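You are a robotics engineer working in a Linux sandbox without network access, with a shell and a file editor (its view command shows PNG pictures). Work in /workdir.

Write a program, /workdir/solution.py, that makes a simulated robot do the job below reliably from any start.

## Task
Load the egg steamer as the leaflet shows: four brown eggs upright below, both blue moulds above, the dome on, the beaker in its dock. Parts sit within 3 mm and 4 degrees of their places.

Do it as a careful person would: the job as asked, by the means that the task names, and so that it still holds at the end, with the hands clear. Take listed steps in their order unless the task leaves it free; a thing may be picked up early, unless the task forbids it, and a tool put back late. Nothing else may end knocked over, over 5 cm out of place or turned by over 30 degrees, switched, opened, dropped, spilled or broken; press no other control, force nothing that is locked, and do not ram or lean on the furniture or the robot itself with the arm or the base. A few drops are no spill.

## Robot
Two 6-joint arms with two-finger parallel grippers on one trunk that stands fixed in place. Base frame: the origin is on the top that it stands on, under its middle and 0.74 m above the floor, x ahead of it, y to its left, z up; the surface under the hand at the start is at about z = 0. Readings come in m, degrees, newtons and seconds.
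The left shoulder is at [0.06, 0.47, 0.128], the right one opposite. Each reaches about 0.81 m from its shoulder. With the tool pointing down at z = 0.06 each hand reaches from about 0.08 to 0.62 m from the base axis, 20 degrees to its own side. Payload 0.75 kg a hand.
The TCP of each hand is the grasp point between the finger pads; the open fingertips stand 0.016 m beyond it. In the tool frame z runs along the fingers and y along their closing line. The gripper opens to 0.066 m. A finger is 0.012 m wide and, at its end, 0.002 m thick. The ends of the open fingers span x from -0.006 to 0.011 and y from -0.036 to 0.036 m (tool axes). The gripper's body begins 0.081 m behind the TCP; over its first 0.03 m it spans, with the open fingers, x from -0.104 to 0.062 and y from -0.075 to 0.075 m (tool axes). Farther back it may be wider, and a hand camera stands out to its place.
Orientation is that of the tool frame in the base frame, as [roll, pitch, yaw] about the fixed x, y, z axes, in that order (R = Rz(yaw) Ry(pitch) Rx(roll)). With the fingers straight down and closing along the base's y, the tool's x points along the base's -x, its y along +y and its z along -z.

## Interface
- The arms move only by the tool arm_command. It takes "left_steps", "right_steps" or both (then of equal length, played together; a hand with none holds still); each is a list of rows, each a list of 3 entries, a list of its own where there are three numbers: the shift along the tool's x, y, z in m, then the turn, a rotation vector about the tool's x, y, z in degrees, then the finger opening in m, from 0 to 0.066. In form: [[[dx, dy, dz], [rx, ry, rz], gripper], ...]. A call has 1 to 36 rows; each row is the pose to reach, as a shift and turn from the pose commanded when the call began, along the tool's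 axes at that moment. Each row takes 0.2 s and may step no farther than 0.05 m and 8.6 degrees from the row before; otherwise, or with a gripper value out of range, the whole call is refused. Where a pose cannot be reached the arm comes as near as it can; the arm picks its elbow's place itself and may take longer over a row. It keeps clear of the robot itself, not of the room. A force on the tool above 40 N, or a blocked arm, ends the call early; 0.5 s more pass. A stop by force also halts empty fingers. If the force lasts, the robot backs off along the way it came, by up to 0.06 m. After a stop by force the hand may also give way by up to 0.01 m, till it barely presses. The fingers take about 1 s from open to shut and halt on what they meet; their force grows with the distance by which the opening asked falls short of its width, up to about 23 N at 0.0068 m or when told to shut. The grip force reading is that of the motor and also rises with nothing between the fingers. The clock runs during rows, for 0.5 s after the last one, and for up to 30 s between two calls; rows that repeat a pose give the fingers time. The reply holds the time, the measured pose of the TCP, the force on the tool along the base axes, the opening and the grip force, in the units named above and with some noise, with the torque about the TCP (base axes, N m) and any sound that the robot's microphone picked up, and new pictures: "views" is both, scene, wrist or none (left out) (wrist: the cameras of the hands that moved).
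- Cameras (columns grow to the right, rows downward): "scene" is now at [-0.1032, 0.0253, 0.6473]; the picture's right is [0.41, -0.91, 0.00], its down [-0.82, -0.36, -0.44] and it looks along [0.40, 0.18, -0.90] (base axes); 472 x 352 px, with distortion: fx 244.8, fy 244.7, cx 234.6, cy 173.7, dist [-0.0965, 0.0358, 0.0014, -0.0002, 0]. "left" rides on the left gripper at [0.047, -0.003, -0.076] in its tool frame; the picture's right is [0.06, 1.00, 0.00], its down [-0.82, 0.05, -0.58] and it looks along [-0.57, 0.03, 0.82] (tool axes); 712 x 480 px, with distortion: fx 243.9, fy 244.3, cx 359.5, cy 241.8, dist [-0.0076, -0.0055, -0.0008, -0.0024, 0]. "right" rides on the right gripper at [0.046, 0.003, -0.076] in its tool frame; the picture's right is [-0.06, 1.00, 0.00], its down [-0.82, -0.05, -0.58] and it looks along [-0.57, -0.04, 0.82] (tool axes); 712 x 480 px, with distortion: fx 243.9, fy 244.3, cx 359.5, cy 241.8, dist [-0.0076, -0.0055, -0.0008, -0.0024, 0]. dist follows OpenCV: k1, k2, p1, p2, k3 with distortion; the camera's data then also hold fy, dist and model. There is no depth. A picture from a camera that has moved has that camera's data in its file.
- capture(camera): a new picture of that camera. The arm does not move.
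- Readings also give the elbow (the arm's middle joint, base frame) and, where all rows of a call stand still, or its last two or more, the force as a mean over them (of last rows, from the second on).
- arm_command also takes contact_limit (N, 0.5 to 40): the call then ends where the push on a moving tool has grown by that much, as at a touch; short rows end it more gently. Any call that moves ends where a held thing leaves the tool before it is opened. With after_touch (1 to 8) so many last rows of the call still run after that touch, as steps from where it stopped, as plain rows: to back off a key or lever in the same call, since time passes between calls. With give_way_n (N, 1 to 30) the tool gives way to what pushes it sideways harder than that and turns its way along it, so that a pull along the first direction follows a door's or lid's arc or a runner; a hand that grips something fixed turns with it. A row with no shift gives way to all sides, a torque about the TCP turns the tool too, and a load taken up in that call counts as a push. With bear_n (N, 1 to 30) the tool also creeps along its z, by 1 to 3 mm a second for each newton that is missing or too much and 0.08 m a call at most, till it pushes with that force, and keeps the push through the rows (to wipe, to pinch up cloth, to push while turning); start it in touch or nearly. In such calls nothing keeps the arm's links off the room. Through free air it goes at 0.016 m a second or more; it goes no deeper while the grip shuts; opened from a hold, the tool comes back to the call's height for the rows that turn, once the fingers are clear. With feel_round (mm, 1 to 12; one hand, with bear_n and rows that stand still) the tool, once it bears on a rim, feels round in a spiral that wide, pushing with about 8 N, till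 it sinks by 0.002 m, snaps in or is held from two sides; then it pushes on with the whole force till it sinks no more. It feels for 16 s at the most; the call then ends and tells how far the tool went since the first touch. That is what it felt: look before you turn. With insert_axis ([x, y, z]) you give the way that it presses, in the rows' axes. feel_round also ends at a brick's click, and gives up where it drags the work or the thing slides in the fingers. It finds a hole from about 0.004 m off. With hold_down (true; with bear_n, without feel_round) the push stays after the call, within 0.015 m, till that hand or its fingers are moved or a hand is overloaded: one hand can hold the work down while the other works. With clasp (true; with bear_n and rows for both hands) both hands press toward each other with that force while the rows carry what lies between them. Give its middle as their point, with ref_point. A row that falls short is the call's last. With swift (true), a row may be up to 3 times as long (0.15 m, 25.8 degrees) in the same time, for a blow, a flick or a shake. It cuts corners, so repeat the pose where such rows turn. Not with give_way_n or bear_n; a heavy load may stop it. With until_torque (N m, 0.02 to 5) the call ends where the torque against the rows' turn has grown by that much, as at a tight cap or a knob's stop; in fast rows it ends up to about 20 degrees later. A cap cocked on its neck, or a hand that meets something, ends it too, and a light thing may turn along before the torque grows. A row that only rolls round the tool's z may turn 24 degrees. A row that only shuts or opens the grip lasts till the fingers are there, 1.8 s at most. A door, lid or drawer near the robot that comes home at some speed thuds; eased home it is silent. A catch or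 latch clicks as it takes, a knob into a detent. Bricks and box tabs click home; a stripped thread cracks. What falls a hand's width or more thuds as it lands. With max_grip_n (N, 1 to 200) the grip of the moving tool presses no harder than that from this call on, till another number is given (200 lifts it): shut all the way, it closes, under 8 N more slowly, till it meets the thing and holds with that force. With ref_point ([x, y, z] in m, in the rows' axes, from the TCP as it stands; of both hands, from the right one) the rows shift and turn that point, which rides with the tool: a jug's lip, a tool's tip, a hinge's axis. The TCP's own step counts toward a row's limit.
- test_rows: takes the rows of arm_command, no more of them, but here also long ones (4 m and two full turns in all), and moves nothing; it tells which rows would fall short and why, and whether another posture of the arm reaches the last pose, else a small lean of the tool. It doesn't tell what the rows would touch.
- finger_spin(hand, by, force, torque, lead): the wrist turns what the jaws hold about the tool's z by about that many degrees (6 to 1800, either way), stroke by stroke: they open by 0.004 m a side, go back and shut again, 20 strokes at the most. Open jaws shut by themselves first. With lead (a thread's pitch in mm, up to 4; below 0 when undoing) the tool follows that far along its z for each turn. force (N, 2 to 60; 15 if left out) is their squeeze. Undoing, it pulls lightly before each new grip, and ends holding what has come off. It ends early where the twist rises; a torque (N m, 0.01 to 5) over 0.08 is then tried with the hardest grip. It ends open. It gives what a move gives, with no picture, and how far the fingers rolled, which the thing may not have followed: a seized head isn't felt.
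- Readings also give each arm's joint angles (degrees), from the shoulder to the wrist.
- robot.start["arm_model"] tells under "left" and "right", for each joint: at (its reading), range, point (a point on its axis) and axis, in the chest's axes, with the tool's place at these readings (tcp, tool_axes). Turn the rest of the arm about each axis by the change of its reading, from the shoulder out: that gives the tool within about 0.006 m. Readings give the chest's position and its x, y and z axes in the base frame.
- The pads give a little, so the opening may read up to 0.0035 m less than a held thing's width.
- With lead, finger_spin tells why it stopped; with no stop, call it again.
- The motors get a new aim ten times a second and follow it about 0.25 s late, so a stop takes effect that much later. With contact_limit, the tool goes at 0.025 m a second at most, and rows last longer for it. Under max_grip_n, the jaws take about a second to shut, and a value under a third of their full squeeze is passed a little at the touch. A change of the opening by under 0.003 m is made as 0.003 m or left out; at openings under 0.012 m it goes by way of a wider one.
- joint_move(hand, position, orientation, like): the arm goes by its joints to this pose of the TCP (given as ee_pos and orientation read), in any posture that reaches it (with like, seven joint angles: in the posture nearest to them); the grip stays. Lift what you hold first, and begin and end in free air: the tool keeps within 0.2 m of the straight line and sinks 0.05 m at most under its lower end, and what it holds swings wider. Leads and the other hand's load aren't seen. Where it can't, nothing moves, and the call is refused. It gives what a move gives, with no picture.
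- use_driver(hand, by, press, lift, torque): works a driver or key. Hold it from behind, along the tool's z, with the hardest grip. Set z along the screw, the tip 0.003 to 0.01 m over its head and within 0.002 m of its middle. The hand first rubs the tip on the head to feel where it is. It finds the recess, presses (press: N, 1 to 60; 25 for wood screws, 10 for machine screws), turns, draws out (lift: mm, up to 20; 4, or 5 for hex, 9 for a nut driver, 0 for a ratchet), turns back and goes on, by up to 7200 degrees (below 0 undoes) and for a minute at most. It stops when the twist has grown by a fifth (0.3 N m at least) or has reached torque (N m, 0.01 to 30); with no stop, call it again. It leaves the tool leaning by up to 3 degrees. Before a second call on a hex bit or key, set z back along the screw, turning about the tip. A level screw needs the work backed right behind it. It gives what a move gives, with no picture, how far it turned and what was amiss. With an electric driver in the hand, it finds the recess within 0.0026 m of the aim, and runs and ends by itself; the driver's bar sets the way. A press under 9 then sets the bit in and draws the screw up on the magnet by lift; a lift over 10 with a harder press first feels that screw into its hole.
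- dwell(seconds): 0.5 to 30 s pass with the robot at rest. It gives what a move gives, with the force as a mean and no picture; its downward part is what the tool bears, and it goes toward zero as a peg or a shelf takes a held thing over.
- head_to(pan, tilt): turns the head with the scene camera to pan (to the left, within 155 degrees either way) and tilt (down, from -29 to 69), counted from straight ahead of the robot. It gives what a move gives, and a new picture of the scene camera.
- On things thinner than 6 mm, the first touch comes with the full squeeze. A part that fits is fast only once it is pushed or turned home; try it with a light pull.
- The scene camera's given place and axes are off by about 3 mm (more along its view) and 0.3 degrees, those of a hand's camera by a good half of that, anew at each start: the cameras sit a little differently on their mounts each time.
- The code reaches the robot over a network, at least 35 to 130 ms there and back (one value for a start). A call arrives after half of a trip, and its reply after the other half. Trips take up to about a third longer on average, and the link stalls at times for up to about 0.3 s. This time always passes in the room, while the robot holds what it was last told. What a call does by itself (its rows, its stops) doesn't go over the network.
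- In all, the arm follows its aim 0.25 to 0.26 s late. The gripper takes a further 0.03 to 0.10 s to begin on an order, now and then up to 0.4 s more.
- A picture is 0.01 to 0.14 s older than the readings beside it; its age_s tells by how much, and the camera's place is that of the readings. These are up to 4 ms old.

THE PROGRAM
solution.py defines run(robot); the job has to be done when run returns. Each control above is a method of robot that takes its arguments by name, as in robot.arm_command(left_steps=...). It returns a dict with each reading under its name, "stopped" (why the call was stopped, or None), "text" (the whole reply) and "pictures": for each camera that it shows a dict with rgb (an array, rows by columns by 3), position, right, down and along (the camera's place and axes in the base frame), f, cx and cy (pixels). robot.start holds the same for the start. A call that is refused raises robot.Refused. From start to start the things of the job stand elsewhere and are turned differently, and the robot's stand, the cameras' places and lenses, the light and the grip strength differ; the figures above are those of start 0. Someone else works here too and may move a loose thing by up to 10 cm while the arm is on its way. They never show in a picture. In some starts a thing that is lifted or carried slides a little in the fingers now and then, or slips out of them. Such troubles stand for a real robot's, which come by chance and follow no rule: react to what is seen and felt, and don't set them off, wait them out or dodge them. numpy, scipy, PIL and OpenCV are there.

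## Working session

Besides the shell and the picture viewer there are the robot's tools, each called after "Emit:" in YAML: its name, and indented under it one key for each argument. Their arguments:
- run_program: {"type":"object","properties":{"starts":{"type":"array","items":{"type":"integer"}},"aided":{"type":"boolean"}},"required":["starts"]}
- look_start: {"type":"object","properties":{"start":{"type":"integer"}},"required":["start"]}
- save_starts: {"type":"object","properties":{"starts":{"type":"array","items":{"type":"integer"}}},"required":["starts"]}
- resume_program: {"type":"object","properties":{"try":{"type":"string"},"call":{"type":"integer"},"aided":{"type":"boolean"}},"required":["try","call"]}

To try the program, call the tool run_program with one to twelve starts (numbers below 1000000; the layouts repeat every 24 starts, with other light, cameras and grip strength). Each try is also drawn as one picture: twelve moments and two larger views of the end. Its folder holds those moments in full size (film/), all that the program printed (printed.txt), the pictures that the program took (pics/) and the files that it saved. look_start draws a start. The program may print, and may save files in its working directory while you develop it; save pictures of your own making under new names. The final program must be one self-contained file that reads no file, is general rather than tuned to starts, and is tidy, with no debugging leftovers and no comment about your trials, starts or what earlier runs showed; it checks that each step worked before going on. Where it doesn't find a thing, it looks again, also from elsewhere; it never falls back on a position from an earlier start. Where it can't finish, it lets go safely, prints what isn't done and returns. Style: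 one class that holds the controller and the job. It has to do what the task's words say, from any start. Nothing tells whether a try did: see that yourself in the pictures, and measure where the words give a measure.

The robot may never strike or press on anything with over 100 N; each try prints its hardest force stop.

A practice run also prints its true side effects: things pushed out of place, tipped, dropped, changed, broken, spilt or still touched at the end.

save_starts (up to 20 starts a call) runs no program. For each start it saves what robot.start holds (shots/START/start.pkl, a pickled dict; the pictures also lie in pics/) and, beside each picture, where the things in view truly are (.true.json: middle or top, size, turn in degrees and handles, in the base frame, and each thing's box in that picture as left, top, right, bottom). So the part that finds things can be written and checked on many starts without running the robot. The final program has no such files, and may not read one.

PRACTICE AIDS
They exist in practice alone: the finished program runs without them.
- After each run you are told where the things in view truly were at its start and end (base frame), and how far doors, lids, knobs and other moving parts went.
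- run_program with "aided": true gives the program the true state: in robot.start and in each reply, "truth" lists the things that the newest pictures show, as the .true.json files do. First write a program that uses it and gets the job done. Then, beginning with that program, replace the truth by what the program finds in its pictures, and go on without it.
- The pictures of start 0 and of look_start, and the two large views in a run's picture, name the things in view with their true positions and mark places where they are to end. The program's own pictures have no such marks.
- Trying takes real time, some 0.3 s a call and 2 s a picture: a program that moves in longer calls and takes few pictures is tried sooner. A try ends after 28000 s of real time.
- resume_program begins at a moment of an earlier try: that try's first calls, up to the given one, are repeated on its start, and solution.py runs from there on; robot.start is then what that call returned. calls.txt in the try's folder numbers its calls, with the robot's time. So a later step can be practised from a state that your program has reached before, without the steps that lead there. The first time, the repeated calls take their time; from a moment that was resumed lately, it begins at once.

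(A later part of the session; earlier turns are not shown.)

```bash
cd /workdir; wc -l dev/src/*; cat dev/src/p4_job.py
```

```text
   207 dev/src/p1_geometry.py
   256 dev/src/p2_shapes.py
   270 dev/src/p3_vision.py
   732 dev/src/p4_job.py
   420 dev/src/p5_job.py
  1885 total
# ---------------------------------------------------------------------------- the job's figures

# Errors of an arm: joint offsets, sag for each N m, the camera's mount; then their deviations.
OFFSET, SAG, MOUNT, ARM_ERRORS = slice(0, 6), slice(6, 12), slice(12, 18), 18
ARM_DOUBT = np.r_[np.array([1.2, 1.2, 1.2, 2, 2, 2, 0.01, 0.1, 0.15, 0.6, 0.6, 0.6]) * DEG,
                  np.full(3, 1.3 * MM), np.full(3, 0.2 * DEG)]
SCENE = slice(2 * ARM_ERRORS, 2 * ARM_ERRORS + 6)
SCENE_DOUBT = np.r_[3 * MM, 3 * MM, 5 * MM, np.full(3, 0.35 * DEG)]

# How far the joints' aims lead their readings: for each N m of weight, for friction, and for friction with each N m.
LAG = np.array([[0, 0.1, 0.1, 0.3, 0.3, 0.3], [0.16, 0.28, 0.18, 0.17, 0.19, 0.13], [0, 0.04, 0.04, 0.04, 0.04, 0]]) * DEG
LAG_DOUBT = np.r_[np.zeros(6), 0.35 * LAG.ravel()]

ROW_SHIFT, GENTLE_SHIFT, ROW_TURN = 0.035, 0.022, 7 * DEG
WIDE_OPEN, LEAST_OPEN, FULL_GRIP = 0.066, 0.0122, 200
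GOOD_MATCH, POOR_MATCH = 0.6, 0.4
LANDMARKS = ("base", "rack", "tier", "holder")
ROUNDS = 18
RELAY_EFFORT, NARROW_EFFORT, REGRASP_EFFORT, DROP_EFFORT = 4.5, 2.0, 1.8, 0.05 / MM
# A thing that leans more than this has toppled. It may also be taken at these angles to its axis.
TOPPLED, TOPPLED_PITCHES = 30 * DEG, np.outer((1, -1), np.arange(40, 101, 10)).ravel() * DEG
TOUCH, TOUCH_FORCE = 2.2 * MM, 3.0
WALL_GAP, SAFE_FALL = 0.018, 0.048
SLIDE, DIP, DIP_TILT = 3.5 * MM, 4 * MM, 5 * DEG
ASIDE = np.array([(0, 0), (0, 0), (1, 1), (-1, -1), (1, -1), (-1, 1)]) * 1.2 * MM

# What is looked for, in this order: how many there are, and the least score that counts as a find.
SOUGHT = {"leaflet": (1, 0.25), "base": (1, 0.33), "holder": (1, 0.25), "rack": (1, 0.27), "dome": (1, 0.42),
          "tier": (1, 0.3), "pan": (1, 0.36), "egg": (4, 0.33), "mould": (2, 0.35), "beaker": (1, 0.2)}


def on_table(pose):
    return bool(pose[Z, 3] < 4 * MM)


def is_delicate(thing):
    """Whether there is a thing, and one that may topple or break in a fall."""
    return bool(thing and thing.model.toppled)


def middle_of(thing):
    return (thing.pose @ thing.model.middle)[:3, 3]


def about_middle(thing, pose, covariance):
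    """The doubt of a thing at this pose, from one given along the base's axes at its middle."""
    return seen_from(inverse(frame((pose @ thing.model.middle)[:3, 3])) @ pose, covariance)


def slanted(thing, angle):
    """A held thing's pose, swung about its middle toward the line of the fingers."""
    pivot, axis = frame(middle_of(thing)), unit(np.cross(thing.pose[:3, Z], (0, 0, -1)))
    return pivot @ pose_of(np.r_[0, 0, 0, angle * axis]) @ inverse(pivot) @ thing.pose


def goal_at(pose, seat=None, drop=0.0, slant=0.0):
    """Where a part is let go. Each new grasp takes about 50 degrees off a slant."""
    effort = DROP_EFFORT * drop + slant + REGRASP_EFFORT * np.ceil(slant / (50 * DEG))
    return Record(pose=raised(pose, drop), seat=seat, drop=drop, slant=slant, effort=effort)


def easiest(ways):
    return min(ways, key=lambda way: way.effort)


def grip(height, depth, width, slack, force, pitches, tilt=1.5, press=2.5, sway=2.0):
    """How a part is held: at what height, how far beyond the TCP, its width there, the slack of the open fingers,
    the squeeze (N) and the hand's pitches; how far it may lean in its seat, how far it is pressed beyond it,
    and how far it tends to tip in the fingers."""
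    opening, narrow = np.clip((width + slack / np.array([1, 2.2])) * MM, LEAST_OPEN, WIDE_OPEN).tolist()
    return Record(point=np.array([0, 0, height * MM]), depth=depth * MM, width=width * MM, force=force, press=press * MM,
                  opening=opening, narrow=narrow, release=(width + slack / 3) * MM, pitches=np.array(pitches) * DEG, sway=sway,
                  limits=np.array([3.2 * MM, 2.8 * MM, tilt * DEG, 3.5 * DEG]))


GRIPS = {
    "pan": grip(15, 11.5, 2.7, 10, FULL_GRIP, (0,), tilt=2.5),
    "rack": grip(43, 5, 16, 20, FULL_GRIP, (0, 10, 20, 30, -10, -20)),
    "egg": grip(30, 9, 43, 19, 13, (0, 12, 24, 36, -12, -24), tilt=2.8, press=1, sway=0.6),
    "tier": grip(78, 4, 13, 20, FULL_GRIP, (0, 10, 20, 30, 40, -10)),
    "mould": grip(27, 6, 48, 17, 6, (0, 12, 24, 36, -12, -24), tilt=3.5),
    "dome": grip(59, 7, 28, 20, FULL_GRIP, (0, 10, 20, 30, -10, -20)),
    "beaker": grip(54, 9, 35.5, 20, 8, (0, 10, 20, 30, 40, 50, -10, -20, -30, -40), tilt=4),
}


def step(kind, host, places, height, entry, drops=(0,), slants=()):
    """A part goes to one of these places on its host, which guides it from the entry's height on.

    Where the hand has no room to follow it all the way down, it slides the last bit, one of the drops, by itself.
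    A part that has toppled may first be rested there at one of the slants, and then be taken anew.
    """
    return Record(kind=kind, host=host, seats=frame([(x * MM, y * MM, height * MM) for x, y in places]),
                  entry=entry * MM, drops=np.array(drops) * MM, slants=np.array(slants) * DEG)


STEPS = [step("pan", "base", [(0, 0)], 28.3, 22, drops=[15]), step("rack", "base", [(0, 0)], 50.4, 10),
         step("egg", "rack", RACK_HOLES, -12.3, 8, slants=[30, 45, 60, 75]), step("tier", "base", [(0, 0)], 54.4, 7),
         step("mould", "tier", TIER_RINGS, 55.8, 5, slants=[30]), step("dome", "tier", [(0, 0)], 55.8, 7),
         step("beaker", "base", [DOCK], 8, 20, drops=[0, 6, 12])]


# ---------------------------------------------------------------------------- controller and job

class SteamerLoader:
    """A step that goes wrong raises RuntimeError; the job then looks round and tries it afresh."""

    def __init__(self, robot):
        self.robot = robot
        self.errors = np.zeros(SCENE.stop)
        self.doubt = np.diag(np.r_[ARM_DOUBT, ARM_DOUBT, SCENE_DOUBT] ** 2)
        self.things = []
        self.overview, self.broken = None, False
        self.tries, self.random = 0, np.random.default_rng(0)
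        self.arms = [self.new_arm(name, index) for index, name in enumerate(("left", "right"))]
        self.note(robot.start)
        for arm in self.arms:
            self.forget_aim(arm)
            arm.mount = inverse(arm.read_pose) @ camera_as_read(robot.start["pictures"][arm.name])
        for kind, (count, _) in SOUGHT.items():
            for _ in range(count):
                self.add_thing(kind)
        self.base = next(thing for thing in self.things if thing.kind == "base")
        self.table_edge = self.arms[0].links.shoulder[Y] + TURRET[0, 2]

    def new_arm(self, name, index):
        links = links_of(self.robot.start["arm_model"][name], np.array(self.robot.start["chest position"]))
        return Record(name=name, links=links, slot=slice(index * ARM_ERRORS, (index + 1) * ARM_ERRORS), joints=None,
                      held=None, calibrated=False, opening=WIDE_OPEN, squeeze=FULL_GRIP, lag=LAG, lag_doubt=np.diag(LAG_DOUBT ** 2),
                      rest=frame(links.shoulder * [0, 1, 0] + (0.25, 0, 0.27)) @ pointing(0))

    # ------------------------------------------------------------------------ what is known

    def note(self, reply):
        """Take in the readings of a reply. The farther a joint turns, the less its old offset holds."""
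        for arm in self.arms:
            if arm.name + "_ee_pos" in reply:
                rotation = Rotation.from_euler("xyz", reply[arm.name + "_orientation"], degrees=True).as_matrix()
                arm.read_pose = frame(reply[arm.name + "_ee_pos"], rotation)
                arm.gap, arm.force = reply[arm.name + "_finger_gap"], reply[arm.name + "_force"]
                joints = joints_for(arm.links, arm.read_pose)
                if arm.joints is not None:
                    index = np.arange(6) + arm.slot.start
                    self.doubt[index, index] += (0.1 * DEG) ** 2 * abs(joints - arm.joints)
                arm.joints = joints
            if is_delicate(arm.held) and "crash" in str(reply.get("heard")):
                self.broken = True
        return reply

    def load(self, arm):
        return arm.held.model.mass if arm.held else 0.0

    def tool_pose(self, arm, joints=None, errors=None):
        """Where the tool truly is at these readings."""
        joints = arm.joints if joints is None else joints
        errors = (self.errors if errors is None else errors)[..., arm.slot]
        torques = weight_torques(arm.links, joints, self.load(arm))
        return chain(arm.links, joints + errors[..., OFFSET] + errors[..., SAG] * torques).tool

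    def readings_for(self, arm, poses):
        """The joint readings at which the tool truly has these poses."""
        aims = poses
        for _ in range(3):
            aims = aims @ inverse(self.tool_pose(arm, joints_for(arm.links, aims))) @ poses
        return joints_for(arm.links, aims)

    def camera_pose(self, view, errors=None):
        errors = self.errors if errors is None else errors
        if view.arm is None:
            return view.as_read @ pose_of(errors[..., SCENE])
        return self.tool_pose(view.arm, view.joints, errors) @ view.arm.mount @ pose_of(errors[..., view.arm.slot][..., MOUNT])

    def place_of(self, thing, errors=None):
        return self.tool_pose(thing.holder, errors=errors) @ thing.pose if thing.holder else thing.pose

    def of_kind(self, kind):
        return [thing for thing in self.things if thing.kind == kind and not thing.lost]

    def add_thing(self, kind):
        slot = slice(len(self.doubt), len(self.doubt) + 6)
        self.doubt = np.pad(self.doubt, (0, 6))
        self.things.append(Record(kind=kind, model=SHAPES[kind], slot=slot, pose=frame((9, 9, 0)), holder=None, seat=None,
                                  lost=True, fresh=True, votes=0, doubtful=False, sought=False, misfits=0, misses=[]))

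    def riders(self, thing):
        """The parts that go along when this thing is moved."""
        return [other for other in self.things if thing is self.base and other.seat is not None]

    def lose(self, thing):
        """A seated part counts as lost together with the base, and is found again with it."""
        thing = thing if thing.seat is None else self.base
        for other in [thing] + self.riders(thing):
            other.lost, other.sought = True, False

    def assume(self, thing, pose, doubt):
        """Forget what was known of a thing's pose and begin again from this one."""
        thing.pose, thing.lost = pose, False
        self.doubt[thing.slot] = self.doubt[:, thing.slot] = 0
        self.doubt[thing.slot, thing.slot] = doubt

    # ------------------------------------------------------------------------ looking

    def look(self, arm=None):
        """A new view from a hand's camera or the scene camera, with the robot's own bodies masked."""
        name = arm.name if arm else "scene"
        picture = self.robot.capture(camera=name)["pictures"][name]
        view = view_of(picture)
        view.arm, view.as_read = arm, camera_as_read(picture)
        if arm:
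            view.joints = arm.joints = joints_for(arm.links, view.as_read @ inverse(arm.mount))
        into_camera = inverse(self.camera_pose(view))
        for other in self.arms:
            bodies = [moved(self.tool_pose(other), points) for points in hand_bodies(other.gap)]
            if other is arm:
                bodies = bodies[:2]
            else:
                limbs = chain(other.links, other.joints)
                cube = grid((-0.03, 0.03), (-0.03, 0.03), (-0.03, 0.03))
                bodies += [np.vstack([limbs.elbow + cube, end + cube]) for end in (limbs.wrist, other.links.shoulder)]
            mask_bodies(view, [moved(into_camera, points) for points in bodies], 7 if arm else 2)
        return view

    def blockers(self, thing, pose, eye):
        """The other things that may stand between an eye and a thing at this pose."""
        found = []
        for other in self.things:
            if other is not thing and not other.lost:
                place = self.place_of(other)
                sight, offset = eye - pose[:3, 3], place[:3, 3] - pose[:3, 3]
                aside = length(offset - np.clip(offset @ sight / (sight @ sight), 0, 1) * sight)
                if aside < thing.model.radius + other.model.radius + other.model.height:
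                    found.append((inverse(place) @ pose, other.model.blocks))
        return found + [(inverse(other.pose) @ thing.pose, other.model.blocks) for other in self.riders(thing) if other.lost]

    def relation(self, view, thing):
        """A thing's pose in the camera's frame, and how it changes with all that the filter keeps."""
        errors = self.errors + NUDGE * np.vstack([np.zeros(len(self.errors)), np.eye(len(self.errors))])
        poses = inverse(self.camera_pose(view, errors)) @ self.place_of(thing, errors)
        slopes = np.zeros((6, len(self.doubt)))
        slopes[:, :len(self.errors)] = twist_of(inverse(poses[0]) @ poses[1:]).T / NUDGE
        slopes[:, thing.slot] = np.eye(6)
        return poses[0], slopes

    def fit(self, view, thing, slack=0.0, hints=()):
        """Fit a thing to a view, allowing for the filter's doubt and this much more."""
        guess, slopes = self.relation(view, thing)
        camera, place = self.camera_pose(view), self.place_of(thing)
        doubt = slopes @ self.doubt @ slopes.T + fit_bias(view, thing.model, guess) + slack
        sway = np.sqrt(np.trace(doubt[:3, :3]) + np.trace(doubt[3:, 3:]) * thing.model.radius ** 2)
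        wide = sway * view.focal[0] / length(guess[:3, 3]) > 2.5
        fit = best_fit(view, thing.model, guess, doubt, self.blockers(thing, place, camera[:3, 3]), wide, hints)
        if fit:
            fit.slack = slack
        return fit

    def absorb(self, view, thing, fit):
        """Update the filter with a fit."""
        self.doubt[thing.slot, thing.slot] += fit.slack
        noise = np.eye(len(fit.pulls)) + fit.slopes @ fit_bias(view, thing.model, fit.pose) @ fit.slopes.T
        errors, poses = self.errors, [other.pose for other in self.things]
        change = np.zeros(len(self.doubt))
        for _ in range(2):
            guess, slopes = self.relation(view, thing)
            slopes = fit.slopes @ slopes
            surprise = fit.pulls - fit.slopes @ twist_of(inverse(fit.pose) @ guess) + slopes @ change
            gain = np.linalg.solve(slopes @ self.doubt @ slopes.T + noise, slopes @ self.doubt).T
            change = gain @ surprise
            self.errors = errors + change[:len(errors)]
            for other, pose in zip(self.things, poses):
                other.pose = pose @ pose_of(change[other.slot])
        kept = np.eye(len(self.doubt)) - gain @ slopes
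        self.doubt = kept @ self.doubt @ kept.T + gain @ noise @ gain.T

    def measure(self, view, thing, slack=None, least=POOR_MATCH):
        """True if the thing shows where it was expected or within the slack, False if not, None if it is hidden."""
< truncated lines 283-504 >
...)
            ranks[length(spots - chosen[-1]) < 0.06] = -1
        return list(frame(np.reshape(chosen, (-1, 3)), about(Z, heading(self.place_of(thing)))))

    # ------------------------------------------------------------------------ room to move

    def reachable(self, arm, poses):
        joints = joints_for(arm.links, poses)
        span = length(poses[..., :3, 3] - arm.links.hand * poses[..., :3, Z] - arm.links.shoulder)
        within = (joints > arm.links.limits[:, 0] + 7 * DEG) & (joints < arm.links.limits[:, 1] - 7 * DEG)
        return within.all(-1) & (span < REACH + MM) & (joints[..., 4] > 14 * DEG) & (abs(joints[..., 3]) < 100 * DEG)

    def feasible(self, arm, path):
        return within_reach(arm.links, path, self.table_edge - 0.042)

    def clearance(self, arm, poses, gap, apart=(), cargo=False):
        """The least room round the hand, the arm and, with cargo, the held thing at each of these tool poses."""
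        points, extra = hand_points(gap)
        if cargo and arm.held:
            skin = moved(arm.held.pose, arm.held.model.skin)
            points, extra = np.vstack([points, skin]), np.r_[extra, np.zeros(len(skin))]
        limbs = chain(arm.links, joints_for(arm.links, poses))
        forearm = limbs.wrist[:, None] + np.linspace(0, 1, 9)[:, None] * (limbs.elbow - limbs.wrist)[:, None]
        crook = limbs.crook[:, None] + np.array([[-0.03], [0.03]]) * limbs.axes[1][:, None]
        points, extra = np.concatenate([moved(poses, points), forearm, crook], 1), np.r_[extra, np.full(9, 0.04), 0.025, 0.025]
        obstacles = [(np.eye(4), MAST)] + [(frame(other.links.shoulder * [1, 1, 0]), TURRET) for other in self.arms]
        obstacles += [(thing.pose, thing.model.blocks) for thing in self.things
                      if not thing.lost and not thing.holder and not any(thing is other for other in apart)]
        room = np.minimum(np.minimum(points[..., Z], self.table_edge + WALL_GAP - points[..., Y]), 0.03 + extra)
        for pose, blocks in obstacles:
            local = moved(inverse(pose), points)
            low = np.c_[blocks[:, :2] - blocks[:, 2:4], blocks[:, 5]].min(0)
            high = np.c_[blocks[:, :2] + blocks[:, 2:4], blocks[:, 6]].max(0)
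            near = length(local - np.clip(local, low, high)) < room
            room[near] = np.minimum(room[near], distance_from(blocks, local[near]))
        return (room - extra).min(-1)

    def whim(self, count=None):
        """Chance costs that grow with the failed tries, so that a choice that failed isn't made over and over."""
        return 0.3 * max(self.tries - 1, 0) * self.random.random(count)

    def effort(self, arm, poses, gap, apart=(), rise=0.03):
        """How awkward it is to work at each of these tool poses and to come down to it; infinite if it can't be done."""
        flat = poses.reshape(-1, 4, 4)
        efforts = np.full(len(flat), np.inf)
        able = self.reachable(arm, flat) & self.reachable(arm, raised(flat, rise)) & (flat[:, Z, Z] < -0.45)
        if able.any():
            room = np.minimum(self.clearance(arm, flat[able], gap, apart), self.clearance(arm, raised(flat[able], rise), gap, apart))
            joints = joints_for(arm.links, flat[able])
            span = length(chain(arm.links, joints).wrist - arm.links.shoulder)
            efforts[able] = (np.where(room > 1.5 * MM, 2 * np.maximum(1 - room / 0.012, 0) ** 2, np.inf)
                             + np.maximum(span - 0.54, 0) / 0.04 + np.maximum(30 * DEG - joints[:, 4], 0) / (15 * DEG)
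                             + 0.15 * joints[:, 5] ** 2 + 0.5 * joints[:, 3] ** 2 + 1.25 * (np.pi - lean(flat[able])) ** 2
                             + self.whim(len(joints)))
        return efforts.reshape(poses.shape[:-2])

    def fall_risk(self, arm, poses):
        """What it would cost if a delicate part slipped from the fingers at each of these tool poses."""
        if not is_delicate(arm.held):
            return np.zeros(len(poses))
        spots = (poses @ arm.held.pose @ arm.held.model.middle)[:, :3, 3]
        floor = np.zeros(len(spots))
        for thing in self.things:
            if not thing.lost and not thing.holder:
                under = block_distances(thing.model.blocks, moved(inverse(thing.pose), spots)[:, None]) < 0
                floor = np.maximum(floor, (under * (thing.pose[Z, 3] + thing.model.blocks[:, 6])).max(-1))
        return np.clip((spots[:, Z] - arm.held.model.height / 2 - floor - SAFE_FALL) / 0.02, 0, 1)

    def paths(self, arm, start, goal):
        """Ways from one tool pose to another: up, across and down, the lowest and most direct first."""
        swing = heading(goal @ inverse(start))
        options = itertools.product((0, 0.02, 0.04, 0.07, 0.11, 0.16), (0, 0.04, -0.04, 0.09, -0.09, 0.16, -0.16), (True, False))
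        for extra, bulge, level in sorted(options, key=lambda option: option[0] + 0.7 * abs(option[1])):
            heights = extra + (np.full(2, max(start[Z, 3], goal[Z, 3])) if level else np.r_[start[Z, 3], goal[Z, 3]])
            up, down = (upward(end, height - end[Z, 3]) for end, height in zip((start, goal), heights))
            for turn in (swing, swing - np.sign(swing) * 2 * np.pi)[:1 + (abs(swing) > 45 * DEG)]:
                yield self.feasible(arm, np.concatenate([up, arc(up[-1], down[-1], turn, (bulge, bulge)), down[::-1]]))

    def low_paths(self, arm, start, goal, spare):
        """Ways for a delicate part that rise only where they have no room to spare, the least risky first."""
        turn = heading(goal @ inverse(start))
        roll = np.diff(joints_for(arm.links, arc(start, goal, turn, (0, 0)))[:, 5])
        turn -= np.sign(turn) * 2 * np.pi * (abs(roll).max() > np.pi)
        run, ways = length((goal - start)[:2, 3]), []
        shares = (0, 0.3, -0.3, 0.65, -0.65) if run > 0.08 else (0,)
        for bulges in grid(shares, shares) * min(run, 0.3):
            across = self.feasible(arm, arc(start, goal, turn, bulges))
            across[:, Z, 3] = min(start[Z, 3], goal[Z, 3]) + 0.01 * (run > 0.08)
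            across[[0, -1], Z, 3] = start[Z, 3], goal[Z, 3]
            tight = np.ones(len(across), bool)
            while tight.any() and across[:, Z, 3].max() < max(start[Z, 3], goal[Z, 3]) + 0.06:
                tight[tight] = spare(across[tight])[1] < MM
                across[tight, Z, 3] += 0.008
            if not tight.any():
                apart = length(across[:, None, :2, 3] - across[:, :2, 3])
                across[:, Z, 3] = (across[:, Z, 3] - 1.5 * apart).max(1)
                up, down = (upward(end, top - end[Z, 3]) for end, top in ((start, across[0, Z, 3]), (goal, across[-1, Z, 3])))
                path = self.feasible(arm, np.concatenate([up, across, down[::-1]]))
                ways.append((length(np.diff(path[:, :3, 3], axis=0)) @ (1 + 8 * self.fall_risk(arm, path[1:])), path))
        return [path for _, path in sorted(ways, key=lambda way: way[0])]

    def route(self, arm, goal):
        """A path to the goal with room all the way, or else the best one that is nowhere tighter than at its ends."""
        start = self.tool_pose(arm)
        gap = max(arm.gap, arm.opening)
        ends = self.clearance(arm, np.stack([start, goal]), gap, cargo=True)

        def spare(poses):
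            """The room at these poses, and how much more that is than is wanted there."""
            room = self.clearance(arm, poses, gap, cargo=True)
            from_ends = length(poses[:, None, :3, 3] - [start[:3, 3], goal[:3, 3]])
            return room, room - np.minimum((ends - 2 * MM + 0.25 * np.maximum(from_ends - 0.02, 0)).min(1), 0.02)

        best, all_known = (-0.02, None), not any(thing.lost and thing.kind != "leaflet" for thing in self.things)
        low = self.low_paths(arm, start, goal, spare) if is_delicate(arm.held) and all_known else []
        for path in itertools.chain(low, self.paths(arm, start, goal)):
            joints = joints_for(arm.links, path)
            margins = np.minimum(joints - arm.links.limits[:, 0], arm.links.limits[:, 1] - joints)
            if margins.min() < 2 * DEG or abs(np.diff(joints, axis=0)).max() > 35 * DEG:
                continue
            for stride in (6, 1):
                room, surplus = np.min(spare(path[::stride]), 1)
                if surplus <= best[0] or room < min(ends.min() - 3 * MM, 5 * MM):
                    break
            else:
                best = surplus, path
                if surplus > 0:
                    break
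        if best[1] is None:
            raise RuntimeError(f"no clear way for the {arm.name} hand")
        return best[1]

    # ------------------------------------------------------------------------ moving

    def lag_terms(self, arm, joints, side):
        """What the joints' lag grows with. Side is the way that each joint last turned, or 0."""
        torques = weight_torques(arm.links, joints, self.load(arm))
        return np.stack([-torques, side, side * abs(torques)])

    def forget_aim(self, arm):
        """The commanded pose isn't read, so it is guessed at the start and after a stop."""
        arm.aim = chain(arm.links, arm.joints + (arm.lag * self.lag_terms(arm, arm.joints, np.zeros(6))).sum(0)).tool
        arm.lag_doubt[:6, :6] += seen_from(inverse(arm.aim), spread(4, 0.7))

    def learn_lag(self, arm, side):
        """Correct the commanded pose and the lag by how far the joints that turned ended behind their aims."""
        aims = joints_for(arm.links, NUDGES @ arm.aim)
        response = (aims[1:] - aims[0]).T / NUDGE
        terms = self.lag_terms(arm, arm.joints, side)
        scatter = seen_from(inverse(arm.aim), spread(0.6, 0.15))
        arm.lag_doubt[:6, :6] += 0.05 * scatter
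        slopes = np.hstack([-response, *map(np.diag, terms)])
        noise = response @ scatter @ response.T + np.diag(np.where(side, 0.08 * DEG, 0.6 * DEG) ** 2)
        surprise = aims[0] - arm.joints - (arm.lag * terms).sum(0)
        strain = surprise @ np.linalg.solve(slopes @ arm.lag_doubt @ slopes.T + noise, surprise)
        arm.lag_doubt[:6, :6] += 0.5 * max(strain - 15, 0) * scatter
        gain = np.linalg.solve(slopes @ arm.lag_doubt @ slopes.T + noise, slopes @ arm.lag_doubt).T
        change = gain @ surprise
        arm.aim, arm.lag = pose_of(change[:6]) @ arm.aim, arm.lag + change[6:].reshape(LAG.shape)
        arm.lag_doubt -= gain @ slopes @ arm.lag_doubt
        arm.lag_doubt[:6, :6] += 0.3 * np.outer(change[:6], change[:6])

    def command(self, arm, aims):
        """Send these commanded tool poses as rows, in calls that each turn the tool by less than half a turn."""
        while aims:
            twists = itertools.takewhile(lambda twist: length(twist[3:]) < 170 * DEG, twist_of(inverse(arm.aim) @ aims[:36]))
            rows = [[twist[:3].tolist(), (twist[3:] / DEG).tolist(), arm.opening] for twist in twists]
            reply = self.note(self.robot.arm_command(**{arm.name + "_steps": rows}, views="none", max_grip_n=arm.squeeze))
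            arm.aim, aims = aims[len(rows) - 1], aims[len(rows):]
            if reply["stopped"]:
                self.forget_aim(arm)
                raise RuntimeError(f"the {arm.name} arm was stopped: {reply['stopped']}")

    def follow(self, arm, path, pace=ROW_SHIFT, free=True):
        """Lead the tool along true poses, aiming ahead of the joints by their lag. In free air, learn that lag."""
        joints = np.vstack([arm.joints, self.readings_for(arm, np.array(path))])
        tools = chain(arm.links, joints).tool
        steps = twist_of(inverse(tools[:-1]) @ tools[1:])
        run = np.r_[0, np.cumsum(np.maximum(length(steps[:, :3]) / pace, length(steps[:, 3:]) / ROW_TURN) + 1e-6)]
        shares = np.linspace(0, 1, 2 + int(1.4 * run[-1]))[1:]
        shares -= 0.4 * np.sin(2 * np.pi * shares) / (2 * np.pi)
        aims, reached, turned, side = [arm.aim], arm.joints, arm.joints, np.zeros(6)
        for here in np.stack([np.interp(shares * run[-1], run, column) for column in joints.T], -1):
            turning = abs(here - reached) > 0.06 * DEG
            turned = np.where(turning & (side * (here - reached) < 0), reached, turned)
            side, reached = np.where(turning, np.sign(here - reached), side), np.where(turning, here, reached)
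            aim = chain(arm.links, here + (arm.lag * self.lag_terms(arm, here, side)).sum(0)).tool
            twist = twist_of(inverse(aims[-1]) @ aim)
            count = 1 + int(max(length(twist[:3]) / 0.048, length(twist[3:]) / (8.3 * DEG)))
            aims += list(aims[-1] @ pose_of(np.arange(1, count + 1)[:, None] / count * twist))
        self.command(arm, aims[1:] + aims[-1:])
        if free:
            self.learn_lag(arm, side * (side * (arm.joints - turned) > (1.2 if pace >= GENTLE_SHIFT else 0.2) * DEG))

    def travel(self, arm, goal):
        self.follow(arm, self.route(arm, goal), GENTLE_SHIFT if is_delicate(arm.held) else ROW_SHIFT)

    def glide(self, arm, goal, pace=0.012, free=True):
        """Go straight to a pose near by."""
        start = self.tool_pose(arm)
        twist = twist_of(inverse(start) @ goal)
        if length(twist[:3]) > 0.07 or length(twist[3:]) > 25 * DEG:
            raise RuntimeError(f"the {arm.name} hand is too far from its goal")
        self.follow(arm, start @ pose_of(np.linspace(0, 1, 2 + int(length(twist[:3]) / 0.01))[1:, None] * twist), pace, free)

    def settle(self, arm, goal, tolerance, point=np.eye(4)):
        """Go to a pose near by, and correct till a point that rides with the tool is within the tolerance sideways."""
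        for _ in range(3):
            self.glide(arm, goal)
            miss = twist_of(inverse(goal @ point) @ self.tool_pose(arm) @ point)
            shift = (goal @ point)[:3, :3] @ miss[:3]
            if length(shift[:2]) < tolerance and abs(shift[Z]) < 2 * tolerance and length(miss[3:]) < tolerance / 0.07:
                return

    def touch_down(self, arm, goal):
        """Lower the tool to the goal in short stages, but stop at a touch. Tells how far above the goal it ended."""
        while True:
            left = max(self.tool_pose(arm)[Z, 3] - goal[Z, 3] - 5.5 * MM, 0.0)
            left *= left > 1.5 * MM
            self.glide(arm, raised(goal, left), 0.004, free=False)
            short = self.tool_pose(arm)[Z, 3] - goal[Z, 3]
            if not left or short - left > TOUCH * (1 if arm.force[Z] > TOUCH_FORCE else 2.3):
                return short

    def rise(self, arm, height):
        """Go straight up, as far as the arm reaches."""
        self.follow(arm, self.feasible(arm, upward(self.tool_pose(arm), height)), 0.015)

    def set_fingers(self, arm, opening, squeeze=FULL_GRIP):
        arm.opening, arm.squeeze = float(min(opening, WIDE_OPEN)), squeeze
        self.command(arm, [arm.aim] * 3)

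    def park(self, arm):
        if length(self.tool_pose(arm)[:3, 3] - arm.rest[:3, 3]) > 0.05:
            self.travel(arm, arm.rest)
```

```bash
cd /workdir; cat dev/src/p5_job.py
```

```text
    # ------------------------------------------------------------------------ choosing

    def grasps(self, kind, pitches):
        """Tool poses in a part's frame from which it can be held, by pitch and by yaw."""
        hold = GRIPS[kind]
        if kind == "pan":
            walls = [frame(about(Z, side * np.pi / 2) @ (0, (PAN[1 - side % 2] * MM - hold.width / 2), hold.point[Z]))
                     @ pointing(side * np.pi / 2 + flip) for side in range(4) for flip in (0, np.pi)]
            return np.array([walls]) @ frame((0, 0, -hold.depth))
        yaws = np.arange(0, 360, 15) * DEG
        return frame(hold.point) @ pointing(yaws, pitches[:, None]) @ frame((0, 0, -hold.depth))

    def host_of(self, task):
        for thing in self.of_kind(task.host):
            return thing
        raise RuntimeError(f"the {task.host} isn't found")

    def free_seats(self, task, thing):
        """The poses of a step's seats that no other part is in, by their numbers."""
        others = [middle_of(other) for other in self.of_kind(task.kind) if other is not thing and not other.holder]
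        return {index: pose for index, pose in enumerate(self.host_of(task).pose @ task.seats)
                if all(length((pose @ thing.model.middle)[:3, 3] - other) > 0.03 for other in others)}

    def goals(self, task, thing, start):
        """Where a part taken from this pose may be let go: over which seat, how far above it and at what slant."""
        slants = task.slants[task.slants < lean(start) - 20 * DEG]
        ends = [(drop, 0.0) for drop in task.drops] + [(min(slant / DEG, 55) * 0.09 * MM, slant) for slant in slants]
        return [goal_at(pose, index, *end) for index, pose in self.free_seats(task, thing).items() for end in ends]

    def best_grasp(self, arm, thing, start, goals):
        """The easiest way for this hand to take a thing from a pose to one of the goals: its effort, grasp and opening."""
        hold = GRIPS[thing.kind]
        pitches = np.r_[hold.pitches, TOPPLED_PITCHES] if lean(start) > TOPPLED else hold.pitches
        grasps = self.grasps(thing.kind, pitches)
        picks = start @ grasps
        for opening, extra in ((hold.opening, 0), (hold.narrow, NARROW_EFFORT)):
            total = self.effort(arm, picks, opening, [thing]) + np.where(abs(picks[..., Z, Y]) < 0.25, extra, np.inf)
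            useful = np.isfinite(total).any(1)
            if useful.any():
                break
        if goals and useful.any():
            pitches, grasps, total = pitches[useful], grasps[useful], total[useful]
            turns = spin(np.array([0, np.pi] if thing.model.period else [0]))[:, None, None]
            placing = np.min([self.effort(arm, goal.pose @ turns @ self.grasps(thing.kind, pitches - np.sign(pitches) * goal.slant),
                                          hold.opening if goal.slant else hold.release, [thing]) + goal.effort
                              for goal in goals], (0, 1))
            total += placing if thing.model.period else placing.min(1, keepdims=True)
        best = np.unravel_index(total.argmin(), total.shape)
        return Record(effort=total[best] + (not arm.calibrated), grasp=grasps[best], opening=opening, arm=arm, thing=thing, goals=goals)

    def direct_way(self, task, thing, start):
        return easiest(self.best_grasp(arm, thing, start, self.goals(task, thing, start)) for arm in self.arms)

    def relay_spots(self, task, thing, arm):
        """The few spots within this arm's reach from which a thing is most easily taken on to its seat."""
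        spots = [spot for spot in self.bare_spots(thing) if length(spot[:3, 3] - arm.links.shoulder) < REACH + 0.03]
        spots.sort(key=lambda spot: max(length(spot[:3, 3] - other.links.shoulder) for other in self.arms))
        goals = [goal_at(spot) for spot in spots[:6]]
        for goal in goals:
            goal.effort = self.direct_way(task, thing, goal.pose).effort + RELAY_EFFORT / 2
        return sorted((goal for goal in goals if np.isfinite(goal.effort)), key=lambda goal: goal.effort)

    def choose(self, task):
        """Which part to take next, with which hand and how: straight to its seat, or to a spot from which that can be done.

        Parts that sit badly or have toppled come first, while there is the most room for them.
        """
        loose = [thing for thing in self.of_kind(task.kind) if thing.seat is None]
        if not loose:
            raise RuntimeError(f"no {task.kind} is found")
        ways = [self.direct_way(task, thing, thing.pose) for thing in loose]
        amiss = [way for way in ways if not on_table(way.thing.pose) and np.isfinite(way.effort)]
        if amiss:
            return easiest(amiss)
        if easiest(ways).effort > RELAY_EFFORT:
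            for thing, arm in itertools.product(loose, self.arms):
                if np.isfinite(self.best_grasp(arm, thing, thing.pose, []).effort):
                    ways += [self.best_grasp(arm, thing, thing.pose, [spot]) for spot in self.relay_spots(task, thing, arm)[:3]]
        if np.isinf(easiest(ways).effort):
            raise RuntimeError(f"there is no way to bring the {task.kind} to its place")
        return easiest(ways)

    def best_placing(self, arm, goal, any_turn=False):
        """The easiest way to bring the held thing to a goal: its effort, and the tool's pose."""
        thing, hold = arm.held, GRIPS[arm.held.kind]
        turns = spin(np.array([0, np.pi]) if thing.model.period and not any_turn else np.arange(0, 360, 7.5) * DEG)
        tools = goal.pose @ turns @ inverse(slanted(thing, goal.slant))
        efforts = self.effort(arm, tools, hold.opening if goal.slant else hold.release) + goal.effort
        return Record(effort=efforts.min(), goal=goal, tool=tools[efforts.argmin()])

    def vantage(self, arm, thing, near):
        """A pose about the one given from which the hand's camera sees the thing well, if there is one."""
        view = self.blank_view(arm)
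        steps = (-0.16, -0.1, -0.05, 0, 0.05, 0.1, 0.16)
        shifts = grid(steps, steps, (0.005, 0.03, 0.06, 0.1)[not is_delicate(arm.held):])
        poses = frame(shifts) @ near
        able = self.reachable(arm, poses)
        able[able] = self.clearance(arm, poses[able], arm.opening, cargo=True) > 0.015
        others = [other for other in self.things if other is not thing and not other.lost
                  and (other is arm.held or length(self.place_of(other)[:2, 3] - thing.pose[:2, 3]) < 0.15)]
        best = -np.inf, None
        costs = 12 * length(shifts[able]) + 8 * self.fall_risk(arm, poses[able])
        for cost, pose in sorted(zip(costs, poses[able]), key=lambda entry: entry[0])[:70]:
            blockers = [(inverse(pose @ other.pose if other is arm.held else other.pose) @ thing.pose, other.model.blocks)
                        for other in others]
            relative = inverse(pose @ arm.mount) @ thing.pose
            points, ways, _ = visible_edges(view, thing.model, relative, blockers)
            if len(points) >= 30:
                slopes = edge_normals(view, relative, points, ways)[2] * np.repeat([MM, DEG], 3)
                off_centre = 1 - unit(moved(relative, points).mean(0))[Z]
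                score = np.linalg.slogdet(slopes.T @ slopes + np.eye(6))[1] - cost - 16 * off_centre - 2 * self.whim()
                best = max(best, (score, pose), key=lambda entry: entry[0])
        return best[1]

    def side_look(self, arm, thing):
        """The tool's pose swung a quarter turn round a thing, to the side where that is easier."""
        pivot = frame(middle_of(thing))
        poses = pivot @ spin(np.array([-90, 90]) * DEG) @ inverse(pivot) @ self.tool_pose(arm)
        costs = abs(joints_for(arm.links, poses)[:, 5]) + 3 * ~self.reachable(arm, poses)
        return raised(poses[costs.argmin()], -0.04)

    def blank_view(self, arm):
        """What a hand's camera would have in sight, for choosing where to look from."""
        view = view_of(self.robot.start["pictures"][arm.name])
        mask_bodies(view, [moved(inverse(arm.mount), points) for points in hand_bodies(arm.opening or arm.gap)[:2]], 12)
        return view

    # ------------------------------------------------------------------------ taking and putting

    def inspect(self, arm, thing, near):
        """Go where the hand's camera sees a thing well, and measure it; failing such a place, use the scene camera."""
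        vantage = self.vantage(arm, thing, near)
        if vantage is None:
            seen = self.measure(self.look(), thing)
        else:
            self.travel(arm, vantage)
            seen = self.study(arm, thing, strict=True)[0]
        self.confirm(thing, seen)

    def confirm(self, thing, seen):
        if seen is False:
            thing.misses.append(thing.pose[:3, 3])
            self.lose(thing)
            raise RuntimeError(f"the {thing.kind} isn't where it was")

    def calibrate(self, arm):
        """See a large thing near by from three sides, which tells the errors of the arm's readings."""
        marks = [thing for thing in self.things if thing.kind in ("base", "holder") and not thing.lost]
        if marks:
            mark = min(marks, key=lambda thing: length(thing.pose[:3, 3] - arm.links.shoulder) - 0.15 * (thing.kind == "base"))
            for yaw, pitch in ((0, 0), (-70, -15), (50, -15)):
                offset = mark.pose[:3, 3] - arm.links.shoulder
                top = max(other.pose[Z, 3] + other.model.height for other in [mark] + self.riders(mark))
                spot = mark.pose[:3, 3] - unit(offset * [1, 1, 0]) * max(length(offset) - 0.45, 0) + (0, 0, max(top, 0.06) + 0.01)
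                self.inspect(arm, mark, frame(spot) @ pointing(np.arctan2(offset[Y], offset[X]) + yaw * DEG, pitch * DEG))
        arm.calibrated = True

    def holds(self, arm, thing):
        width = GRIPS[thing.kind].width
        return arm.opening == 0 and abs(arm.gap - width) < max(1.6 * MM, 0.2 * width)

    def approach(self, way):
        """Look at a thing from close by, choose the grasp anew, and look again from just above it."""
        arm, thing = way.arm, way.thing
        arm.opening, arm.squeeze = way.opening, FULL_GRIP
        self.inspect(arm, thing, raised(thing.pose @ way.grasp, 0.015))
        way = self.best_grasp(arm, thing, thing.pose, way.goals)
        if np.isinf(way.effort):
            raise RuntimeError(f"the {thing.kind} can't be taken as planned")
        arm.opening, planned = way.opening, thing.pose @ way.grasp
        self.travel(arm, self.feasible(arm, raised(planned, 0.04)[None])[0])
        self.confirm(thing, self.study(arm, thing, strict=True)[0])
        change = twist_of(inverse(planned) @ thing.pose @ way.grasp)
        if length(change[:3]) > 6 * MM or length(change[3:]) > 8 * DEG:
            raise RuntimeError(f"the {thing.kind} has moved")
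        return way.grasp

    def take(self, way):
        arm, thing, hold = way.arm, way.thing, GRIPS[way.thing.kind]
        grasp = self.approach(way)
        self.settle(arm, thing.pose @ grasp, 1.2 * MM)
        self.set_fingers(arm, 0, hold.force)
        if not self.holds(arm, thing):
            raise RuntimeError(f"the fingers shut to {arm.gap:.4f} m on the {thing.kind}")
        pose = inverse(self.tool_pose(arm)) @ thing.pose
        pose[Y, 3] -= (pose @ grasp)[Y, 3]
        arm.held, thing.holder, thing.taken_from = thing, arm, thing.pose
        thing.doubtful = thing.fresh = False
        self.assume(thing, pose, seen_from(pose, spread(1.1, 1.5, 0.7, hold.sway)))
        self.rise(arm, 0.03)
        self.check_hold(arm)

    def check_hold(self, arm, host=None):
        """See how the held thing sits in the fingers. Tells whether its host, if given, seems to be in place."""
        thing = arm.held
        self.doubt[thing.slot, thing.slot] += seen_from(thing.pose, spread(0.3, 0.4 * GRIPS[thing.kind].sway))
        *there, held = self.study(arm, *filter(None, [host, thing]))
        if held is False or not self.holds(arm, thing):
            thing.doubtful = True
            raise RuntimeError(f"the {thing.kind} isn't in the fingers as it was")
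        return there != [False]

    def let_go(self, arm, drop=0.0):
        thing = arm.held
        self.set_fingers(arm, max(GRIPS[thing.kind].release, LEAST_OPEN))
        pose = raised(self.place_of(thing), -drop)
        thing.holder = arm.held = None
        self.assume(thing, pose, about_middle(thing, pose, spread(2, 2, 1.5, 4) + spread(3, 15, 3, 20) * min(lean(pose), 1) ** 2))
        self.rise(arm, 0.045)
        arm.opening = WIDE_OPEN

    def misfit(self, thing, seat):
        """How far a thing is from sitting at this pose: sideways, in height, and in tilt and turn.

        Its height is the least sure in a picture, and it can't well be too low, so that counts for less.
        """
        pose = inverse(seat) @ self.place_of(thing)
        shift = (pose @ thing.model.middle - thing.model.middle)[:3, 3]
        turn = wrapped(heading(pose), thing.model.period) if thing.model.period else 0.0
        return np.array([length(shift[:2]), max(shift[Z], -0.4 * shift[Z]), lean(pose), abs(turn)])

    def limits_of(self, thing):
        """The misfit that is allowed. It grows a little each time that the part had to be taken again."""
        return GRIPS[thing.kind].limits * (1 + 0.1 * thing.misfits)

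    def lead_in(self, arm, entry):
        """Bring the held part to the pose where it enters its seat, if there is room to do that corner first.

        The corner farthest from the shoulder dips in and slides up to the walls; then the part is levelled.
        """
        way = unit(np.sign(moved(inverse(entry), arm.links.shoulder[None])[0]) * [-1, -1, 0])
        pivot = frame(way * arm.held.model.radius)
        stages = (-SLIDE, 3 * MM, DIP_TILT), (-SLIDE, -DIP, DIP_TILT), (SLIDE, -DIP, DIP_TILT), (SLIDE, -DIP, 0)
        twists = [np.r_[shift * way + (0, 0, height), tilt * np.cross((0, 0, 1), way)] for shift, height, tilt in stages]
        tools = entry @ pivot @ pose_of(twists) @ inverse(arm.held.pose @ pivot)
        roomy = np.isfinite(self.effort(arm, tools, arm.gap, rise=0)).all()
        if roomy:
            self.settle(arm, tools[0], 1.0 * MM, arm.held.pose)
            self.follow(arm, tools[1:], 0.002, free=False)
        return roomy

    def insert(self, arm, task, placing):
        """Lower the held part into its seat.

        If it catches on the rim and leans, it is slid toward its low side; if it rests level there, it is lifted
        and tried a little aside.
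        """
        thing, host, hold, goal = arm.held, self.host_of(task), GRIPS[task.kind], placing.goal

        def seat():
            pose = host.pose @ task.seats[goal.seat]
            turn = heading(inverse(pose) @ placing.tool @ slanted(thing, goal.slant))
            return pose @ spin(turn - wrapped(turn, thing.model.period) if thing.model.period else turn)

        def tool_at(height, aside=(0, 0)):
            return frame((*aside, height)) @ seat() @ inverse(slanted(thing, goal.slant))

        for _ in range(2):
            self.inspect(arm, host, tool_at(task.entry))
            self.travel(arm, tool_at(task.entry + 0.015))
            if self.check_hold(arm, host):
                break
        for aside in ASIDE:
            snug = thing.model.period and not goal.drop
            if not (snug and self.lead_in(arm, frame((*aside, task.entry)) @ seat())):
                self.settle(arm, tool_at(task.entry + 3 * MM, aside), 1.0 * MM, thing.pose)
            for slides_left in (2, 1, 0):
                short = self.touch_down(arm, tool_at(goal.drop - hold.press, aside))
                self.check_hold(arm, host)
                misfit = self.misfit(thing, raised(seat(), goal.drop and goal.drop - hold.press))
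                if goal.slant or short < hold.press + 2.5 * MM and (misfit < self.limits_of(thing)).all():
                    return
                low_side = (self.place_of(thing) - seat())[:2, Z]
                if not slides_left or thing.model.nod or length(low_side) < 1.5 * DEG:
                    break
                self.glide(arm, frame((*SLIDE * unit(low_side), -MM)) @ self.tool_pose(arm), 0.002, free=False)
                self.check_hold(arm, host)
                aside = np.clip((self.place_of(thing) - seat())[:2, 3], -2.5 * MM, 2.5 * MM)
            self.glide(arm, tool_at(task.entry + 0.012))
            self.check_hold(arm, host)
        thing.doubtful = True
        raise RuntimeError(f"the {thing.kind} doesn't go in")

    def put_in(self, arm, task, placing):
        thing = arm.held
        self.insert(arm, task, placing)
        self.let_go(arm, 0.0 if placing.goal.slant else placing.goal.drop)
        if not self.sits_well(arm, task, thing, self.tool_pose(arm) @ frame((0, 0, 0.03))) and not placing.goal.slant:
            thing.misfits += 1
            raise RuntimeError(f"the {thing.kind} doesn't sit well")

    def sits_well(self, arm, task, thing, near):
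        """Look whether a part sits in one of its seats, and note that. An egg's lean only shows from two sides."""
        self.inspect(arm, thing, near)
        if thing.model.nod:
            self.inspect(arm, thing, self.side_look(arm, thing))
        for index, pose in self.free_seats(task, thing).items():
            if (self.misfit(thing, pose) < self.limits_of(thing)).all():
                thing.seat, thing.on_base = index, inverse(self.base.pose) @ thing.pose
        return thing.seat is not None

    def set_down(self, arm, spots):
        """Stand the held thing on the table, at the first of the spots that will do."""
        thing = arm.held
        placings = [self.best_placing(arm, goal_at(spot), thing.doubtful) for spot in spots]
        placing = min(placings, key=lambda placing: max(placing.effort, RELAY_EFFORT), default=None)
        if placing is None or np.isinf(placing.effort):
            raise RuntimeError(f"there is no room to set the {thing.kind} down")
        self.travel(arm, raised(placing.tool, 0.025))
        spot = placing.tool @ thing.pose
        self.study(arm, thing)
        self.settle(arm, raised(spot @ inverse(thing.pose), 0.02 if thing.doubtful else 0.005), 1.5 * MM)
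        self.touch_down(arm, raised(spot @ inverse(thing.pose), -0.02 if thing.doubtful else -GRIPS[thing.kind].press))
        self.let_go(arm)
        self.assume(thing, spot, spread(4, 5, 0.1, 0.1))
        thing.fresh, thing.votes = True, 0

    def spots_near(self, arm):
        """Where the held thing could go: back where it came from, or to a bare spot, the nearest first."""
        thing = arm.held
        spots = sorted(self.bare_spots(thing), key=lambda spot: length(spot[:3, 3] - self.tool_pose(arm)[:3, 3]))
        return [thing.taken_from] * on_table(thing.taken_from) + spots

    def deliver(self, arm, task):
        """Put the held part in, or else where it can be taken better."""
        thing = arm.held
        placing = easiest(self.best_placing(arm, goal) for goal in self.goals(task, thing, thing.taken_from))
        if thing.doubtful:
            self.set_down(arm, self.spots_near(arm))
        elif np.isfinite(placing.effort):
            self.put_in(arm, task, placing)
        else:
            self.set_down(arm, [spot.pose for spot in self.relay_spots(task, thing, arm)] + self.spots_near(arm))

    # ------------------------------------------------------------------------ the job

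    def steps_left(self):
        return [task for task in STEPS
                if sum(thing.kind == task.kind and thing.seat is not None for thing in self.things) < len(task.seats)]

    def make_ready(self, arm):
        for other in self.arms:
            if other is not arm:
                self.park(other)
        if not arm.calibrated:
            self.calibrate(arm)

    def work_on(self, task):
        """Bring one part of a step nearer to its seat."""
        self.look_round(("base", task.kind))
        for thing in self.of_kind(task.kind):
            if thing.fresh and not on_table(thing.pose):
                near = raised(frame(middle_of(thing)), thing.model.height / 2) @ pointing(0)
                arm = min(self.arms, key=lambda arm: length(near[:3, 3] - arm.links.shoulder) + 0.1 * (not arm.calibrated))
                self.make_ready(arm)
                if self.sits_well(arm, task, thing, near):
                    return
        if not any(arm.held for arm in self.arms):
            way = self.choose(task)
            self.make_ready(way.arm)
            self.take(way)
        self.deliver(next(arm for arm in self.arms if arm.held), task)

    def back_off(self):
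        """After a trouble: note what has left the fingers, open empty hands, and lift low hands clear.

        After some troubles in a row, all things are sought afresh.
        """
        for arm in self.arms:
            thing = arm.held
            if thing and not self.holds(arm, thing):
                thing.pose, thing.lost = self.place_of(thing), True
                thing.holder = arm.held = None
            if not arm.held and arm.opening == 0:
                self.set_fingers(arm, arm.gap + 0.014)
            if self.clearance(arm, self.tool_pose(arm)[None], arm.gap, cargo=True)[0] < 0.02:
                self.rise(arm, 0.045)
        for thing in self.things:
            if self.tries % 4 == 3 and not thing.holder:
                self.lose(thing)

    def attempt(self, action, *arguments):
        try:
            action(*arguments)
            return True
        except (RuntimeError, ValueError, self.robot.Refused) as trouble:
            print(f"Trouble: {trouble}")
            return False

    def clear_view(self):
        for arm in reversed(self.arms):
            if self.tool_pose(arm)[Z, 3] < arm.rest[Z, 3] - 0.01:
                self.rise(arm, arm.rest[Z, 3] - self.tool_pose(arm)[Z, 3])
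            self.park(arm)

    def finish(self, arm):
        if arm.held:
            self.set_down(arm, self.spots_near(arm))
        self.park(arm)

    def run(self):
        self.attempt(self.clear_view)
        seated = rounds = 0
        while self.steps_left() and rounds < ROUNDS and not self.broken:
            rounds += 1
            if not self.attempt(self.work_on, self.steps_left()[0]):
                self.tries += 1
                self.attempt(self.back_off)
            if sum(thing.seat is not None for thing in self.things) > seated:
                seated, rounds, self.tries = seated + 1, 0, 0
        for arm in self.arms:
            self.attempt(self.finish, arm)
        if self.broken:
            print("A part fell and broke.")
        left = [task.kind for task in self.steps_left()]
        print(f"Not done: {', '.join(left)}." if left else "The steamer is loaded.")


def run(robot):
    SteamerLoader(robot).run()
```

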